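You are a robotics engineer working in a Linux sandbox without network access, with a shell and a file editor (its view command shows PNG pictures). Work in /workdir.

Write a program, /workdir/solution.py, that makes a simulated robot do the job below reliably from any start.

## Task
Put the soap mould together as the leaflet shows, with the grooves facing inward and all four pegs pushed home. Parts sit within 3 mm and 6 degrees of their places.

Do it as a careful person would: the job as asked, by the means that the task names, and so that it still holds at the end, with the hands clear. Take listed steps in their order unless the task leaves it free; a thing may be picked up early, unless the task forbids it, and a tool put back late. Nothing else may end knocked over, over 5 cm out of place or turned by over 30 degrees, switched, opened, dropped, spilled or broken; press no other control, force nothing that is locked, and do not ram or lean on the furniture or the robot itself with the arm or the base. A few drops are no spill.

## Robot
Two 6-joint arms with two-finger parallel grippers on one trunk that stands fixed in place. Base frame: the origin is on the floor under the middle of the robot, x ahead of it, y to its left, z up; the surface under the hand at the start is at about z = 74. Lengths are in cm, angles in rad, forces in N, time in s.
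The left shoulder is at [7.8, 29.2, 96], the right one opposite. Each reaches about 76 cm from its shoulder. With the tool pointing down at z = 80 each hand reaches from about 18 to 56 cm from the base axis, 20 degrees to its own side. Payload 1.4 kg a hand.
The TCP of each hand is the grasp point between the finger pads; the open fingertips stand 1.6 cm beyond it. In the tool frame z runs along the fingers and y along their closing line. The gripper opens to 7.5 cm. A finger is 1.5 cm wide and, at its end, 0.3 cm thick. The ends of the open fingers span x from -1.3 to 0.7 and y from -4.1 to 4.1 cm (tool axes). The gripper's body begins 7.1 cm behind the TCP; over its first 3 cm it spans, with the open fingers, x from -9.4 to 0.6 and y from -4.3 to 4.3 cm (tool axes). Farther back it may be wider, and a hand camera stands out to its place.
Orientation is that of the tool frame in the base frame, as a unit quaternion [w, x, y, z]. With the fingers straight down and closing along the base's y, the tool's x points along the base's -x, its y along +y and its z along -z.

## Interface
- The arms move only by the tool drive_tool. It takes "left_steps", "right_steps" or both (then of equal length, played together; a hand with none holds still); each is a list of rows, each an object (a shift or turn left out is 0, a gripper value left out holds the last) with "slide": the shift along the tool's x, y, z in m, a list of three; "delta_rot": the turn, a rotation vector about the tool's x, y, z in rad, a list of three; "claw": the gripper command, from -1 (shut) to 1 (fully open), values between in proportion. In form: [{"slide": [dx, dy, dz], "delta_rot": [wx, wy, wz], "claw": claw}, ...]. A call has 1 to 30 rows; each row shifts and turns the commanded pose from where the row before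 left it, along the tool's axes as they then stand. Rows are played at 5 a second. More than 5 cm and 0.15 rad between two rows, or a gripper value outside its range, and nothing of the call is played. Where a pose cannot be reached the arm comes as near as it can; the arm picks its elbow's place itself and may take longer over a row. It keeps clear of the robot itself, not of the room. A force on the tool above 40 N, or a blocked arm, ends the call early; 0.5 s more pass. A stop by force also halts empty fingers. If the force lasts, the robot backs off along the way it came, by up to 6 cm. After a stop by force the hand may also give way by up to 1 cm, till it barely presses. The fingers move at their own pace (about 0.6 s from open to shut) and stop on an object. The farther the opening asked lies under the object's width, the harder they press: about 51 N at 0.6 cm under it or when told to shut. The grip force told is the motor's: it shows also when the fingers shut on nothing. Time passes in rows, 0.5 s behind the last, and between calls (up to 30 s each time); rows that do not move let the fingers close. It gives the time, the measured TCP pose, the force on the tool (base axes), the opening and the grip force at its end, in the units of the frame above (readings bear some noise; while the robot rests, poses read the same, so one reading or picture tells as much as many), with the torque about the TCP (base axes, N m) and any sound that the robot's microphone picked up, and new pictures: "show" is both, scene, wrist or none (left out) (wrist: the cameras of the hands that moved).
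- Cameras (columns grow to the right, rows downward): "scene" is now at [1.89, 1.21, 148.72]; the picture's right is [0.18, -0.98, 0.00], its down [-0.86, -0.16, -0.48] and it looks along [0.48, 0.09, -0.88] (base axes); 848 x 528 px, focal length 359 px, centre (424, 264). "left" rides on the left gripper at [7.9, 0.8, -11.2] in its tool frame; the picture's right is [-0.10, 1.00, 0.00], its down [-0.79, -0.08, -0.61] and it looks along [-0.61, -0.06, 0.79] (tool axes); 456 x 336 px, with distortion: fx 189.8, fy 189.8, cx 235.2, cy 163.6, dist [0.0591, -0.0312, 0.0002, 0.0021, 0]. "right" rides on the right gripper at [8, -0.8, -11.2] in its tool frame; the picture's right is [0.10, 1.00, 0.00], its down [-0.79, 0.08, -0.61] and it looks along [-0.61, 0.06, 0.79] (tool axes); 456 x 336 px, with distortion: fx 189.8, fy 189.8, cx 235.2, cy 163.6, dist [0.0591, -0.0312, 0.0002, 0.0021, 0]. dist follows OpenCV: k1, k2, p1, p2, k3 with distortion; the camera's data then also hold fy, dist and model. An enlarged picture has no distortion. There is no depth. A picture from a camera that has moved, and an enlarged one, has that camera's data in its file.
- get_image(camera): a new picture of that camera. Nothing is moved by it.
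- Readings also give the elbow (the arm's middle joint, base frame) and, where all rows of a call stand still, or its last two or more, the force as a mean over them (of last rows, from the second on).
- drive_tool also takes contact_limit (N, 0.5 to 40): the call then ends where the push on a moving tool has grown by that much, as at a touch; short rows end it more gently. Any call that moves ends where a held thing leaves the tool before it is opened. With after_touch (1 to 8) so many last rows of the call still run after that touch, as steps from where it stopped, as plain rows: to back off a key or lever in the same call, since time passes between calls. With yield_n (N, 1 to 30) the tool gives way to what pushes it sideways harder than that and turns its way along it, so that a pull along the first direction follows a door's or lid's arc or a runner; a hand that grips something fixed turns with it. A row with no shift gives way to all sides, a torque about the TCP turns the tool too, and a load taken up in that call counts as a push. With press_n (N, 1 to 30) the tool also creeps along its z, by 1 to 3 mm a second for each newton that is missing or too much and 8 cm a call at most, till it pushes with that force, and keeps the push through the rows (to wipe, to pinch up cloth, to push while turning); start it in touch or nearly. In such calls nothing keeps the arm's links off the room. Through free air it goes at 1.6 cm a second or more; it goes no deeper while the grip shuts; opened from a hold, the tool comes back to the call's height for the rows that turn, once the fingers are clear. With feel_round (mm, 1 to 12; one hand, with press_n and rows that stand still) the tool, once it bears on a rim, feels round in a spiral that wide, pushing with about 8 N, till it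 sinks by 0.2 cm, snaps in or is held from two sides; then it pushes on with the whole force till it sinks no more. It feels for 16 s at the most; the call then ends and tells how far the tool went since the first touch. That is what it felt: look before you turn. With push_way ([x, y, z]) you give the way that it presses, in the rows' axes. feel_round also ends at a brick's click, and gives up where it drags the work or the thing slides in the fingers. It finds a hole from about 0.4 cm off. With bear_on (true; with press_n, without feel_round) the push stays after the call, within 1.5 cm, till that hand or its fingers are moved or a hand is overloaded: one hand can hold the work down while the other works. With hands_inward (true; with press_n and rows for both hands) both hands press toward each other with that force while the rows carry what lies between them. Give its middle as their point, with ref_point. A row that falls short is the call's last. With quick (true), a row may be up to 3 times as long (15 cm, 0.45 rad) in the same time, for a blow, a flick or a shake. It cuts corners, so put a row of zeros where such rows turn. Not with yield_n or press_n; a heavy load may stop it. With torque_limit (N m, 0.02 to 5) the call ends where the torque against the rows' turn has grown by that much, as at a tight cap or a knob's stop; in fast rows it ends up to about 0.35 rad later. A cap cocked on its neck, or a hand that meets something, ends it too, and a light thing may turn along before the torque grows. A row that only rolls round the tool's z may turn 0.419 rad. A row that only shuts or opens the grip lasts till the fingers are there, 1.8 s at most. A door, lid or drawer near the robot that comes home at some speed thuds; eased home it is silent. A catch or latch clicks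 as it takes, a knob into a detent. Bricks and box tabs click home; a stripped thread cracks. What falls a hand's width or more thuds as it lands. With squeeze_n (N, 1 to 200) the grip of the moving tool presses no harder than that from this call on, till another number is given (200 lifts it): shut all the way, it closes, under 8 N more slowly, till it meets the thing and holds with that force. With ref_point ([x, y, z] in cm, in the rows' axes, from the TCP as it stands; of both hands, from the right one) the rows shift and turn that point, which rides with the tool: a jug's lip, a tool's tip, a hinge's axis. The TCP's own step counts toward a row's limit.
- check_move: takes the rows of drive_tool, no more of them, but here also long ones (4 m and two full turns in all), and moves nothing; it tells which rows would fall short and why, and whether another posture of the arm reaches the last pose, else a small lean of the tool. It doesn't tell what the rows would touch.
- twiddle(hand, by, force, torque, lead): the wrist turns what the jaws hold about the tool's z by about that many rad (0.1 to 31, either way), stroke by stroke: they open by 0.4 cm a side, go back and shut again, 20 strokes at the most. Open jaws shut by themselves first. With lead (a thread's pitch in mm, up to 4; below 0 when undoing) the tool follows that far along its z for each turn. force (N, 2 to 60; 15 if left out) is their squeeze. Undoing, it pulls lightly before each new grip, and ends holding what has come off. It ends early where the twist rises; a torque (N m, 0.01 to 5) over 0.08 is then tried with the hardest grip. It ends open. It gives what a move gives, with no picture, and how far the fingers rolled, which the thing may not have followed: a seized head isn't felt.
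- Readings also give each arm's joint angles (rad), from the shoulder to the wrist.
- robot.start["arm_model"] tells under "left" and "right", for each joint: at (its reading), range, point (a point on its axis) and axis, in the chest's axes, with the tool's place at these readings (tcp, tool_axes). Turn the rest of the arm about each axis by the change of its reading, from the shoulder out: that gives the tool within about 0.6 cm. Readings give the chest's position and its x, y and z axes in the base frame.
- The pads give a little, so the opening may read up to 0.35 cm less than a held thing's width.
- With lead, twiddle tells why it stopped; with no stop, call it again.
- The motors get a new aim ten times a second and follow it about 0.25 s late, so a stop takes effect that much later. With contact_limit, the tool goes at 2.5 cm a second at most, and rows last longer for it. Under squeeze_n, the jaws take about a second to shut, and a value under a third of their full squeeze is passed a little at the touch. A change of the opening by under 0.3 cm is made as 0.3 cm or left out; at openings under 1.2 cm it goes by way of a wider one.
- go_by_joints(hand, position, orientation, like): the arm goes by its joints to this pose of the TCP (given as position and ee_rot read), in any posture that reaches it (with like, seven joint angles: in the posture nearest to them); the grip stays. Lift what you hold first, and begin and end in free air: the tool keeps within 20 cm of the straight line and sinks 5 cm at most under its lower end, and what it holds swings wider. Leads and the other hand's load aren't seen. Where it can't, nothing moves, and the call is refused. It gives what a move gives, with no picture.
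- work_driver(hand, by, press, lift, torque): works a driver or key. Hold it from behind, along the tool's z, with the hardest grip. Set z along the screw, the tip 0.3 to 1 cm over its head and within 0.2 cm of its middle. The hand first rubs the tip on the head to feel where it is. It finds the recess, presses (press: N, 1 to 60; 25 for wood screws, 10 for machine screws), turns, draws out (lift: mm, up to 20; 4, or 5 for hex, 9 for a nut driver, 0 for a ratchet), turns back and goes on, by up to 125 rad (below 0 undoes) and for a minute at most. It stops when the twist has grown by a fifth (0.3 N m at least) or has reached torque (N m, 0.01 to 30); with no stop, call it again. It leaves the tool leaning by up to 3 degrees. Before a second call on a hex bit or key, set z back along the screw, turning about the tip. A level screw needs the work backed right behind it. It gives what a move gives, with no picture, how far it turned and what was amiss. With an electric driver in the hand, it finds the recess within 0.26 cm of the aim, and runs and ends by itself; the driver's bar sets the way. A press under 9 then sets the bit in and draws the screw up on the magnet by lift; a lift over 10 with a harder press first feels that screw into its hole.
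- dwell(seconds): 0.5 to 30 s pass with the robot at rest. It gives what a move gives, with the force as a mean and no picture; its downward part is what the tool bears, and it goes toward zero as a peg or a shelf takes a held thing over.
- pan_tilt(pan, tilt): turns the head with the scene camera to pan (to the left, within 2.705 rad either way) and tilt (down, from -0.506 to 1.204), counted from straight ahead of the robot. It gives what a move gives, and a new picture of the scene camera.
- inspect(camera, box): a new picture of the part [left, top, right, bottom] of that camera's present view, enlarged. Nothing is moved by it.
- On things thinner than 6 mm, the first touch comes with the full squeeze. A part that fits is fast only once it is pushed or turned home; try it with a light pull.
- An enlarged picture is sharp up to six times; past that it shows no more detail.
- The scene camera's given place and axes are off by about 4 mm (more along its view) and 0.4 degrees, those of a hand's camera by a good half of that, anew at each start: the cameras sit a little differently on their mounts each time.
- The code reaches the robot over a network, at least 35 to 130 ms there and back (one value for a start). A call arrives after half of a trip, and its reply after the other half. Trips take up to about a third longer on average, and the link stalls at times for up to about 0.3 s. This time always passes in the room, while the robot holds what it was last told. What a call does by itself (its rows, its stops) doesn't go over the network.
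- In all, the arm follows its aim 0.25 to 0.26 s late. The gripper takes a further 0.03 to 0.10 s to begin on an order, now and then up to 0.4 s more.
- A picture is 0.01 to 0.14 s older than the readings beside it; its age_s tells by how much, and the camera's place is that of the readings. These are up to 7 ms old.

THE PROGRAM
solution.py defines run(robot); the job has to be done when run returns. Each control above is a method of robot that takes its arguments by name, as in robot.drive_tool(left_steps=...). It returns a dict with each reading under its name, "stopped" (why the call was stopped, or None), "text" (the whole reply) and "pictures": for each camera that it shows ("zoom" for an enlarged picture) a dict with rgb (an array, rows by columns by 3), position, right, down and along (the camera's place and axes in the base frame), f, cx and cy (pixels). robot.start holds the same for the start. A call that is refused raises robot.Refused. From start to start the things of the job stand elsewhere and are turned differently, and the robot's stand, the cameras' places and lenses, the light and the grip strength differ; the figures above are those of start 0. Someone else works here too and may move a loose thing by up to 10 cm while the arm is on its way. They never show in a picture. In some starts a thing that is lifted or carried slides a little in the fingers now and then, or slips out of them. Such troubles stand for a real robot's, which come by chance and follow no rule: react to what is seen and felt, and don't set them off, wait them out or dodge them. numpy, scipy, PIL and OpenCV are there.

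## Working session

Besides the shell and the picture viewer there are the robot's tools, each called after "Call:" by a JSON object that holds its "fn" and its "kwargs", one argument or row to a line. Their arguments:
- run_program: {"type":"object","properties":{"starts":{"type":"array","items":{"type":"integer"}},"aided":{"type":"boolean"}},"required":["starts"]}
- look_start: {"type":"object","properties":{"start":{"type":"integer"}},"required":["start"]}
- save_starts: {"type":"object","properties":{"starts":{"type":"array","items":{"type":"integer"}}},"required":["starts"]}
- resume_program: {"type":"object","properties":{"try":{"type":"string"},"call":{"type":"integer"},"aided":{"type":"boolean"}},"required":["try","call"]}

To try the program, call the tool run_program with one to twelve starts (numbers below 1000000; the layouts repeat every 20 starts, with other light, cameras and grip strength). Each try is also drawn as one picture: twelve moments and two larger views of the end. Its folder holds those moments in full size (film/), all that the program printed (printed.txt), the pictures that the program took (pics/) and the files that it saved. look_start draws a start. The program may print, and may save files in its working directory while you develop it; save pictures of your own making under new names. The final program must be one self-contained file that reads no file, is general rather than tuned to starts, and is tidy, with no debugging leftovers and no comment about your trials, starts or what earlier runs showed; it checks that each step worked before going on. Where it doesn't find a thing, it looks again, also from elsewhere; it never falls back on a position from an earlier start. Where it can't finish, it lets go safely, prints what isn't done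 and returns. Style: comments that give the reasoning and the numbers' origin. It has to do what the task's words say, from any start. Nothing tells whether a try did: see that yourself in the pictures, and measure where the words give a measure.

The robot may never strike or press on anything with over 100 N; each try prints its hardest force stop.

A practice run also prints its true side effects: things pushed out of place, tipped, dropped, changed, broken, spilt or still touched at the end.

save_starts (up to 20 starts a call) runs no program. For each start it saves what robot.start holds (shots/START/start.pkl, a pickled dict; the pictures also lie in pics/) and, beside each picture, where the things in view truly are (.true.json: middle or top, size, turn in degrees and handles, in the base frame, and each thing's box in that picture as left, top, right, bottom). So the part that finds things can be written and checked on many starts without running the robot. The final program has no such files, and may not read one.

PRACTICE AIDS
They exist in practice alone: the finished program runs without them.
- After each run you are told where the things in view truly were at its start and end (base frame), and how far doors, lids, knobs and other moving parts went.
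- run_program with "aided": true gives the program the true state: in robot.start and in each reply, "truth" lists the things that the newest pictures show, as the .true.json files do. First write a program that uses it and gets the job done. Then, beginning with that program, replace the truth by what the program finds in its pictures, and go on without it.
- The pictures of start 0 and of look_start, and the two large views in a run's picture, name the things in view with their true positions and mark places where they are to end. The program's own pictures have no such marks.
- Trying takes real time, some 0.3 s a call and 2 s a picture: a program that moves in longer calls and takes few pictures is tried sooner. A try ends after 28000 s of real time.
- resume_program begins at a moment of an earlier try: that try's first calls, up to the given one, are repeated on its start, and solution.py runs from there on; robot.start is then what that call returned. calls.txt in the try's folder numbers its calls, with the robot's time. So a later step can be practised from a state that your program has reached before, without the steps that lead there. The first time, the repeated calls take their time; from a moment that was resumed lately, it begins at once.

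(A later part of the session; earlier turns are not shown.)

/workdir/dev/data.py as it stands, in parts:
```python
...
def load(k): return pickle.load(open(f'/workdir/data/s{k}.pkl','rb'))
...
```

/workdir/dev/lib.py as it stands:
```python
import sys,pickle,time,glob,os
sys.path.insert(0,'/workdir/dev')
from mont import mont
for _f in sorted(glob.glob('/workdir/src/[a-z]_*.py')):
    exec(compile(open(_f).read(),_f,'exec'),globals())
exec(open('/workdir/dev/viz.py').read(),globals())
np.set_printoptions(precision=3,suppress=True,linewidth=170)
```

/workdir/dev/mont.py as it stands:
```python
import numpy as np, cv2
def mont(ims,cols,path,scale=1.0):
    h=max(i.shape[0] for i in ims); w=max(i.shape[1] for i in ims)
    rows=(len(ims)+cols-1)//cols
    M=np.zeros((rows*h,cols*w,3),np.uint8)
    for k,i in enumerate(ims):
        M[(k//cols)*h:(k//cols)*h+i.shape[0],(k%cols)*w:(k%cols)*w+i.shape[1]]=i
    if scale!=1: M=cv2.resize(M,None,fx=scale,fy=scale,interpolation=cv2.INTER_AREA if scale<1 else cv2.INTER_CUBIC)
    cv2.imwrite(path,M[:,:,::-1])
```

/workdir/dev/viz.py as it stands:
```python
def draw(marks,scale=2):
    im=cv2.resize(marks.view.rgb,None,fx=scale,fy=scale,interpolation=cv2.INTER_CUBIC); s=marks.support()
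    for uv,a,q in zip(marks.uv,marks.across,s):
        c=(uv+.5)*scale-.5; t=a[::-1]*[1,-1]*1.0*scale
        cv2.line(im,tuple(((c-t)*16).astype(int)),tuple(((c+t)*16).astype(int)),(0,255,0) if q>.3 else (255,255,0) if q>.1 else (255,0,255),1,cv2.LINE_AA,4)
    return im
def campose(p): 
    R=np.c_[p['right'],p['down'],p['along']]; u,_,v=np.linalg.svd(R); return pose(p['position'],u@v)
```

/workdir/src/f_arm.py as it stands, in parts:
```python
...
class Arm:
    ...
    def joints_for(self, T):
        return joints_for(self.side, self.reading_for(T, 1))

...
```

View /workdir/start0/pics/000_scene.png

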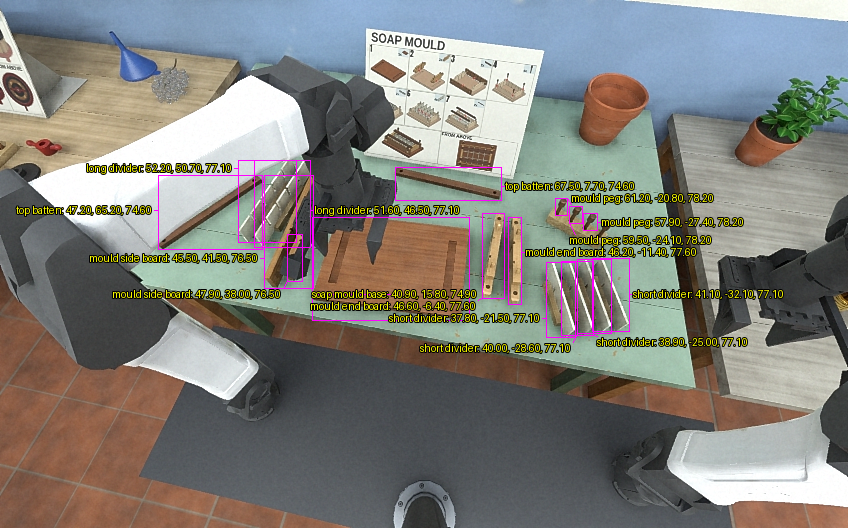

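```bash
cd /workdir/dev && cat > sysid.py <<'EOF'
from lib import *
import matplotlib
EOF
python -c "import matplotlib" 2>&1; cat > sysid.py <<'EOF'
from lib import *
D=pickle.load(open('/workdir/runs/011_start0/data.pkl','rb'))
prev=None
for i,(tag,aim,rd) in enumerate(D[:100]):
    qa,qr=joints_for('left',aim),joints_for('left',rd)
    if prev is not None:
        print(f'{tag:5s}','dq',np.round((qa-prev[0])*1000).astype(int),'mv',np.round((qr-prev[1])*1000).astype(int),'lag',np.round((qa-qr)*1000).astype(int),'| xyz',np.round((aim-rd)[:3,3],2))
    prev=qa,qr
EOF
python sysid.py; cat ../runs/011_start0/printed.txt | head -30
```

```text
Traceback (most recent call last):
  File "<string>", line 1, in <module>
    import matplotlib
ModuleNotFoundError: No module named 'matplotlib'
step  dq [ 1  1 -2  2  1 -2] mv [ 0  3 -7  4  0  0] lag [-2  2 -1  2 -3  0] | xyz [-0.02 -0.03 -0.03]
dwell dq [0 0 0 0 0 0] mv [0 0 0 0 0 0] lag [-2  2 -1  2 -3  0] | xyz [-0.02 -0.03 -0.03]
step  dq [ 0  2  0 -2  2  5] mv [-1  2 -2  0  0 -1] lag [-1  1  1 -1 -1  6] | xyz [-0.01  0.02 -0.07]
step  dq [-1  0  0  0  0 -4] mv [ 0  0  2 -2  0  2] lag [-2  2 -1  1 -1  0] | xyz [-0.03 -0.03 -0.05]
step  dq [  9  -6  17 -10   1   9] mv [  8  -3  18 -10   1   5] lag [ 0 -1 -2  2 -1  3] | xyz [0.01 0.02 0.07]
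step  dq [-10  -5  10  -7   0  -9] mv [-10  -4   9  -6  -2  -8] lag [ 0 -1 -1  1  1  2] | xyz [-0.01  0.01  0.06]
step  dq [  2   4 -11   7   0   0] mv [  3   5 -16   9   1   0] lag [ 0 -2  4 -1 -1  2] | xyz [-0.08  0.03 -0.02]
dwell dq [0 0 0 0 0 0] mv [-1  0 -2  1  0 -1] lag [ 0 -3  6 -2  0  2] | xyz [-0.08  0.06 -0.05]
step  dq [ -5  26 -62  37  -3  -4] mv [ -3  23 -57  34   0  -1] lag [-2  1  1  0 -3 -1] | xyz [-0.06 -0.03 -0.06]
step  dq [ 7 -2 -2  4 -1 10] mv [ 6 -1  1  0  1  4] lag [-1  0 -1  5 -5  6] | xyz [-0.07  0.08  0.03]
step  dq [  1  -5  20 -14   1   2] mv [ 0 -1 12 -5 -4  8] lag [ 0 -4  7 -4 -1  0] | xyz [-0.05  0.02 -0.01]
step  dq [-3 -5 12 -7 -4 -4] mv [-2 -3 10 -5  0 -2] lag [-1 -6  9 -6 -5 -2] | xyz [-0.03  0.05  0.04]
step  dq [ 3 -6  9 -5  6  0] mv [ 2 -5  6 -1  0  2] lag [ 0 -7 11 -9  1 -3] | xyz [-0.02  0.    0.02]
dwell dq [0 0 0 0 0 0] mv [-1  1 -1  1 -2 -1] lag [  1  -8  12 -11   3  -3] | xyz [-0.02  0.    0.02]
step  dq [ -1   2 -11   7   1  -3] mv [-1 -4  2 -5  1 -7] lag [ 1 -2 -1  1  3  1] | xyz [0.01 0.01 0.1 ]
step  dq [ 1 -6 12 -8  0  4] mv [ 1 -3  4 -3  0  5] lag [ 1 -4  7 -4  3  0] | xyz [-0.04  0.03 -0.01]
step  dq [  5   7 -24  21   3   5] mv [  4   2 -19  16   0   4] lag [2 2 2 1 6 1] | xyz [-0.06  0.03 -0.11]
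step  dq [-3  8 -2 -4 -3 -2] mv [-1 13 -8  1  2  0] lag [ 1 -3  7 -4  0 -1] | xyz [-0.05  0.04 -0.04]
step  dq [-4 -6 12 -6 -3 -2] mv [-2 -2 11 -4 -1 -2] lag [-1 -7  8 -6 -1 -1] | xyz [-0.03 -0.01  0.08]
dwell dq [0 0 0 0 0 0] mv [0 0 0 0 0 0] lag [-1 -7  8 -6 -1 -1] | xyz [-0.03 -0.01  0.08]
step  dq [ -5  14 -11  -4   4  -6] mv [-6  7 -8 -1  0 -6] lag [ 0  0  5 -8  2 -1] | xyz [ 0.06 -0.07 -0.11]
step  dq [ 0 -7  7 -1 -3 -3] mv [1 0 0 1 1 1] lag [ -1  -7  12 -11  -2  -5] | xyz [-0.01 -0.03 -0.02]
step  dq [  7   0 -14  14   0  11] mv [ 6 -2 -2  2  0  4] lag [ 0 -5  0  0 -2  1] | xyz [0.01 0.05 0.17]
step  dq [ -7  -3  27 -24  -1  -6] mv [ -7  -5  24 -21  -6  -5] lag [ 1 -3  3 -2  3  0] | xyz [-0.02 -0.01  0.05]
step  dq [ 1 -8  9  1  1 -3] mv [  1 -12  16  -4   2   1] lag [ 1  2 -4  3  1 -3] | xyz [ 0.01 -0.01  0.03]
dwell dq [0 0 0 0 0 0] mv [0 0 0 0 0 0] lag [ 1  2 -4  3  1 -3] | xyz [ 0.01 -0.01  0.03]
step  dq [-12  25 -55  32  -2 -13] mv [-11  19 -46  23   1 -11] lag [  0   8 -13  12  -1  -5] | xyz [ 0.01 -0.    0.01]
step  dq [  7  -8  21 -15   1   5] mv [ 6  0  5 -3  0  4] lag [ 1  0  3  0  0 -3] | xyz [-0.03  0.07 -0.06]
step  dq [  2 -11  29 -19   2   6] mv [  2  -7  28 -17   2   0] lag [ 2 -5  4 -2  0  3] | xyz [-0.02  0.09  0.08]
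step  dq [ 1 -3  5 -2 -1  2] mv [ 1 -3  3  1 -2  1] lag [ 2 -5  6 -4  1  4] | xyz [-0.01  0.08  0.05]
step  dq [  5 -10  14  -7  -1   2] mv [ 6 -8 10 -3  1  4] lag [ 1 -7 10 -8  0  1] | xyz [-0.01  0.07  0.03]
dwell dq [0 0 0 0 0 0] mv [0 0 1 0 0 0] lag [ 1 -7 10 -8  0  2] | xyz [0.   0.07 0.03]
step  dq [ 1  3 -6  5  1  2] mv [0 0 0 0 0 0] lag [ 2 -4  4 -3  0  3] | xyz [0.02 0.09 0.07]
step  dq [  3 -22  57 -35   2   5] mv [  3 -23  58 -35   1   5] lag [ 2 -3  2 -3  1  3] | xyz [0.05 0.06 0.05]
step  dq [ -1  12 -24  15   2  -2] mv [ -3   7 -20  10  -2  -2] lag [ 4  2 -1  2  5  4] | xyz [ 0.02  0.11 -0.05]
step  dq [-8  5 -8  3 -4 -7] mv [-2  4 -7  2  2  0] lag [-2  3 -3  3 -1 -3] | xyz [-0.04 -0.06 -0.07]
step  dq [ -4  27 -42  14  -2  -3] mv [ -4  32 -48  18   0  -4] lag [-2 -2  3 -1 -2 -2] | xyz [-0.06 -0.02 -0.02]
dwell dq [0 0 0 0 0 0] mv [-1  0 -1 -1 -1  0] lag [-1 -2  4  0 -2 -1] | xyz [-0.1   0.01 -0.03]
step  dq [  3 -10   9   1   2   4] mv [ 2 -8 11 -2  1  0] lag [-1 -4  2  3  0  3] | xyz [-0.09  0.02  0.12]
step  dq [ 10 -16  20  -4   4   9] mv [  8 -18  23  -4  -1   8] lag [ 1 -2 -1  3  4  4] | xyz [-0.03  0.02  0.1 ]
step  dq [  1  14 -18   9   3   0] mv [  1  14 -25  17   2  -2] lag [ 2 -2  6 -5  5  6] | xyz [-0.03  0.03 -0.07]
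step  dq [-6 -9  8  3 -4 -6] mv [-3 -6  9 -1  0 -1] lag [-1 -5  5 -1  1  1] | xyz [-0.1  -0.03  0.08]
step  dq [ 0  1 -1  0  3 -4] mv [-2  2 -4  4 -2 -2] lag [ 1 -7  7 -5  5 -1] | xyz [-0.04 -0.02  0.08]
dwell dq [0 0 0 0 0 0] mv [0 0 0 0 0 0] lag [ 1 -7  7 -5  5 -1] | xyz [-0.04 -0.02  0.08]
step  dq [  0  -7  12 -11   3  -2] mv [ 1 -1  3 -5  6  1] lag [  0 -12  16 -12   2  -4] | xyz [-0.08 -0.02  0.09]
step  dq [ 3 -5 12 -5 -5  6] mv [  4 -16  29 -20  -3   0] lag [ 0 -1 -2  3  0  2] | xyz [-0.03  0.    0.07]
step  dq [  0   9 -16   8   0   2] mv [ -2   6 -13   5  -1   0] lag [ 1  2 -4  6  1  3] | xyz [-0.03  0.05  0.01]
step  dq [ 2  1 -1 -2 -2 -3] mv [  2   7 -13   5   2   2] lag [ 1 -4  8 -2 -3 -2] | xyz [-0.11  0.12 -0.06]
step  dq [ -6  -4  17 -11   0  -4] mv [ -6  -4  21 -12  -3  -4] lag [ 1 -4  3 -1  0 -1] | xyz [-0.02  0.05  0.06]
dwell dq [0 0 0 0 0 0] mv [ 0  2 -3  3  1  0] lag [ 1 -6  6 -4 -1 -1] | xyz [-0.02  0.05  0.07]
step  dq [ -5   7 -13  10  -5  -3] mv [-2 -1  1 -3  1 -2] lag [-3  2 -8  8 -7 -2] | xyz [ 0.01 -0.01  0.11]
step  dq [-2 -9  9 -4  1 -5] mv [-3 -3 -2  3 -1 -2] lag [-2 -4  3  1 -5 -4] | xyz [-0.07  0.02  0.08]
step  dq [ 1  3 -5 -3  0  1] mv [-1  1 -4 -1 -2 -1] lag [ 0 -2  1 -1 -4 -2] | xyz [0.03 0.03 0.07]
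step  dq [-1 -6  9 -5  2 -2] mv [-1 -4  6 -2  0 -1] lag [ 0 -5  5 -4 -2 -3] | xyz [0.01 0.02 0.06]
step  dq [  1   8 -19  13   2   4] mv [ 0  1 -9  2  0  0] lag [ 1  3 -5  7  0  1] | xyz [-0.03  0.05  0.01]
dwell dq [0 0 0 0 0 0] mv [0 0 0 0 0 0] lag [ 1  3 -5  7  0  1] | xyz [-0.03  0.05  0.01]
step  dq [ 6 -2  0  0  8  5] mv [  6   6 -12  10   5   3] lag [ 1 -5  7 -3  3  3] | xyz [-0.08  0.04  0.04]
step  dq [-5  2 -4  4 -4 -3] mv [-2  1 -2  3 -2 -2] lag [-1 -5  5 -2  1  2] | xyz [-0.07 -0.03  0.08]
step  dq [  0   7 -16   9   0   2] mv [ 0  0 -9  3  0  0] lag [ 0  2 -2  4  1  4] | xyz [-0.06  0.   -0.02]
step  dq [ 6  5  0 -4  2  3] mv [ 5  2  3 -3  2  5] lag [ 1  4 -5  4  1  2] | xyz [ 0.02  0.   -0.05]
up    dq [ -1 -12  -4  19  -5   0] mv [-2 -9  0 16 -6 -2] lag [ 1  1 -8  7  2  3] | xyz [0.04 0.02 0.19]
down  dq [  0   1  18 -19   0   0] mv [  0   1  10 -11   0   2] lag [ 2  0  0 -1  2  2] | xyz [0.03 0.04 0.  ]
up    dq [  0  -1 -18  19   0   0] mv [  1  -2 -11  13   0  -1] lag [ 1  1 -8  6  2  3] | xyz [0.05 0.   0.14]
down  dq [  0   1  18 -19   0   0] mv [ -1   2   8 -12  -1  -1] lag [ 2  1  2 -2  3  3] | xyz [-0.01  0.04 -0.09]
up    dq [  0  -1 -18  19   0   0] mv [  0   1 -14  14   1   0] lag [ 1 -1 -2  3  2  3] | xyz [-0.01  0.03  0.11]
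down  dq [  0   1  18 -19   0   0] mv [ -2   0  11 -11   0   0] lag [ 3  0  5 -5  2  3] | xyz [ 0.03  0.09 -0.11]
up    dq [  0  -1 -18  19   0   0] mv [  1  -2 -10  11   0  -1] lag [ 2  0 -3  3  2  4] | xyz [0.04 0.06 0.08]
down  dq [  0   1  18 -19   0   0] mv [  0   1  14 -15   0   0] lag [ 2  0  1 -2  2  4] | xyz [ 0.03  0.06 -0.02]
up    dq [  0  -1 -18  19   0   0] mv [  1   1 -18  15   1   1] lag [ 1 -2  1  3  1  3] | xyz [-0.07  0.07  0.04]
down  dq [  0   1  18 -19   0   0] mv [  0   1  15 -13  -1   0] lag [ 1 -1  4 -4  2  3] | xyz [-0.02  0.01 -0.06]
up    dq [  0  -1 -18  19   0   0] mv [ -1   0 -14  14   0  -1] lag [ 2 -2  0  2  2  4] | xyz [-0.02  0.06  0.1 ]
down  dq [  0   1  18 -19   0   0] mv [  1  -1  15 -15   0   1] lag [ 1 -1  3 -3  2  3] | xyz [ 0.    0.02 -0.04]
up    dq [  0  -1 -18  19   0   0] mv [  0   0 -18  15   1   0] lag [ 1 -2  2  2  1  3] | xyz [-0.08  0.06  0.02]
down  dq [  0   1  18 -19   0   0] mv [ -1  -1  20 -16  -1  -1] lag [ 2  1  0 -2  2  4] | xyz [ 0.04  0.05 -0.03]
up    dq [  0  -1 -18  19   0   0] mv [  1   3 -19  16   0   1] lag [ 1 -3  1  2  2  3] | xyz [-0.05  0.05  0.11]
down  dq [  0   1  18 -19   0   0] mv [  0  -5  23 -18   0   0] lag [ 1  2 -3  1  2  3] | xyz [ 0.06 -0.01  0.  ]
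up    dq [  0  -1 -18  19   0   0] mv [  1   3 -20  16   2   1] lag [ 0 -2 -2  4  0  2] | xyz [-0.04  0.    0.11]
down  dq [  0   1  18 -19   0   0] mv [ -2   0  15 -14  -2  -2] lag [ 1  0  1 -1  2  3] | xyz [ 0.02  0.03 -0.02]
up    dq [  0  -1 -18  19   0   0] mv [  0   0 -15  15   0   0] lag [ 1 -1 -2  3  2  3] | xyz [-0.01  0.03  0.11]
down  dq [  0   1  18 -19   0   0] mv [  0   0  16 -15   1   0] lag [ 1 -1  0 -2  2  3] | xyz [0.05 0.03 0.03]
up    dq [  0  -1 -18  19   0   0] mv [ -1  -1 -15  12  -2  -1] lag [ 2 -1 -3  5  3  4] | xyz [-0.02  0.07  0.11]
down  dq [  0   1  18 -19   0   0] mv [  0  -1  18 -15   1   0] lag [ 2  2 -3  1  2  4] | xyz [0.06 0.03 0.01]
up    dq [  0  -1 -18  19   0   0] mv [  0   4 -24  20   0   0] lag [ 2 -4  3  0  2  3] | xyz [-0.05  0.06  0.06]
down  dq [  0   1  18 -19   0   0] mv [  0   0  15 -13   1   0] lag [ 2 -3  7 -6  2  3] | xyz [ 0.01  0.05 -0.06]
start dq [-269 -371  525 -108  186 1190] mv [-268 -372  533 -119  182 1189] lag [ 1 -1 -1  5  6  5] | xyz [-0.09  0.01  0.05]
step  dq [ 1 -1  3 -1  1  4] mv [ 1  2 -2  2  2  1] lag [ 2 -4  4  1  5  8] | xyz [-0.1   0.06  0.01]
dwell dq [0 0 0 0 0 0] mv [0 0 0 0 0 0] lag [ 2 -4  4  1  5  8] | xyz [-0.1   0.06  0.01]
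step  dq [  2   7 -14   7   1   3] mv [ 3  0 -4  3 -1  3] lag [ 1  3 -5  6  8  8] | xyz [-0.04 -0.07  0.03]
step  dq [-4 10 -6 -2 -3 -5] mv [ -5  10 -11   4  -1   0] lag [ 1  2  0 -1  6  4] | xyz [-0.01 -0.05 -0.07]
step  dq [-4 -7  8  1 -2 -2] mv [-3 -6 10 -4  0 -3] lag [ 0  1 -2  5  4  5] | xyz [-0.07 -0.02  0.01]
step  dq [  9  20 -15  -6   1   7] mv [  9  17 -11  -5   3   8] lag [ 0  4 -6  4  2  4] | xyz [ 0.05 -0.08  0.03]
step  dq [ 2 -3  7 -1 -1  2] mv [ 1  0  6 -4 -2 -1] lag [ 1  1 -5  8  3  8] | xyz [-0.01  0.01  0.1 ]
dwell dq [0 0 0 0 0 0] mv [0 0 1 0 0 0] lag [ 1  1 -6  8  3  8] | xyz [-0.    0.01  0.11]
step  dq [-2 -8  5  1  3 -4] mv [-1 -8  1  6  4  2] lag [ 0  2 -2  3  2  2] | xyz [-0.04 -0.02 -0.01]
step  dq [  3 -19   4  12   1   0] mv [  4 -17   2  13   4   1] lag [-1 -1  0  1 -1  1] | xyz [-0.03 -0.    0.02]
step  dq [  4   0 -11   9   2   4] mv [  2   2 -13   9  -2   2] lag [ 1 -3  2  1  2  4] | xyz [-0.03  0.03  0.04]
step  dq [-11  -4  23 -22  -2 -11] mv [ -7  -2  20 -16   1  -5] lag [-3 -5  5 -5 -1 -3] | xyz [-0.06 -0.05  0.02]
step  dq [ 0  6 -6  1 -1 -3] mv [-3  4 -5  1  0 -2] lag [ 0 -2  4 -4 -2 -4] | xyz [ 0.02  0.04 -0.02]
dwell dq [0 0 0 0 0 0] mv [0 0 0 0 0 0] lag [ 0 -2  4 -4 -2 -4] | xyz [ 0.02  0.04 -0.02]
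[[0.22, 1.17, 0.52, 1.65, -0.04, 0.22], [0.22, 1.21, 0.38, 1.75, -0.04, 0.22], [0.22, nan, nan, nan, -0.04, 0.22], [0.22, nan, nan, nan, -0.04, 0.22], [0.22, nan, nan, nan, -0.04, 0.22], [0.22, nan, nan, nan, -0.04, 0.22], [0.22, nan, nan, nan, -0.04, 0.22], [0.22, nan, nan, nan, -0.04, 0.22], [0.22, nan, nan, nan, -0.04, 0.22]]
None t: 160.1
left_position: [46.43, 40.3, 86.67]
left_ee_rot: [-0.092, 0.015, 0.996, -0.002]
left_ft_force: [1.8, -0.1, 0.8]
left_moment: [-0.01, 0.0, 0.02]
left_finger_gap: 7.5
left_grasp_force: 0.0
left_joint angles: [-0.209, 1.058, 0.0, 0.733, 1.532, 1.607, -0.237]
left_elbow: [30.4, 35.19, 109.01]
left hand out of reach, approached as far as the arm can: row 2 (row 2: joint 4 at its end (1 is at the shoulder); short by 1.5 cm and 0.0 rad)
right_position: [27.94, -43.36, 95.72]
right_ee_rot: [0.0, 0.002, 1.0, -0.004]
right_ft_force: [0.7, 0.7, -0.5]
right_moment: [-0.02, 0.0, 0.04]
right_finger_gap: 7.5
right_grasp_force: 0.0
right_joint angles: [-0.466, 0.089, 0.0, 1.824, 1.225, 1.58, -0.461]
right_elbow: [9.9, -31.91, 122.29]
left joints allow a turn about the tool's z of: [1.745, -2.269]
chest position: [0.01, -0.02, 95.99]
chest axes: [[1.0, 0.0, 0.0], [0.0, 1.0, 0.0], [0.0, 0.0, 1.0] ['stopped', 'text', 't', 'left_position', 'left_ee_rot', 'left_ft_force', 'left_moment', 'left_finger_gap', 'left_grasp_force', 'left_joint angles', 'left_elbow', 'left hand out of reach, approached as far as the arm can', 'right_position', 'right_ee_rot', 'right_ft_force', 'right_moment', 'right_finger_gap', 'right_grasp_force', 'right_joint angles', 'right_elbow', "left joints allow a turn about the tool's z of", 'chest position', 'chest axes', 'head pan, tilt', 'pictures']
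```

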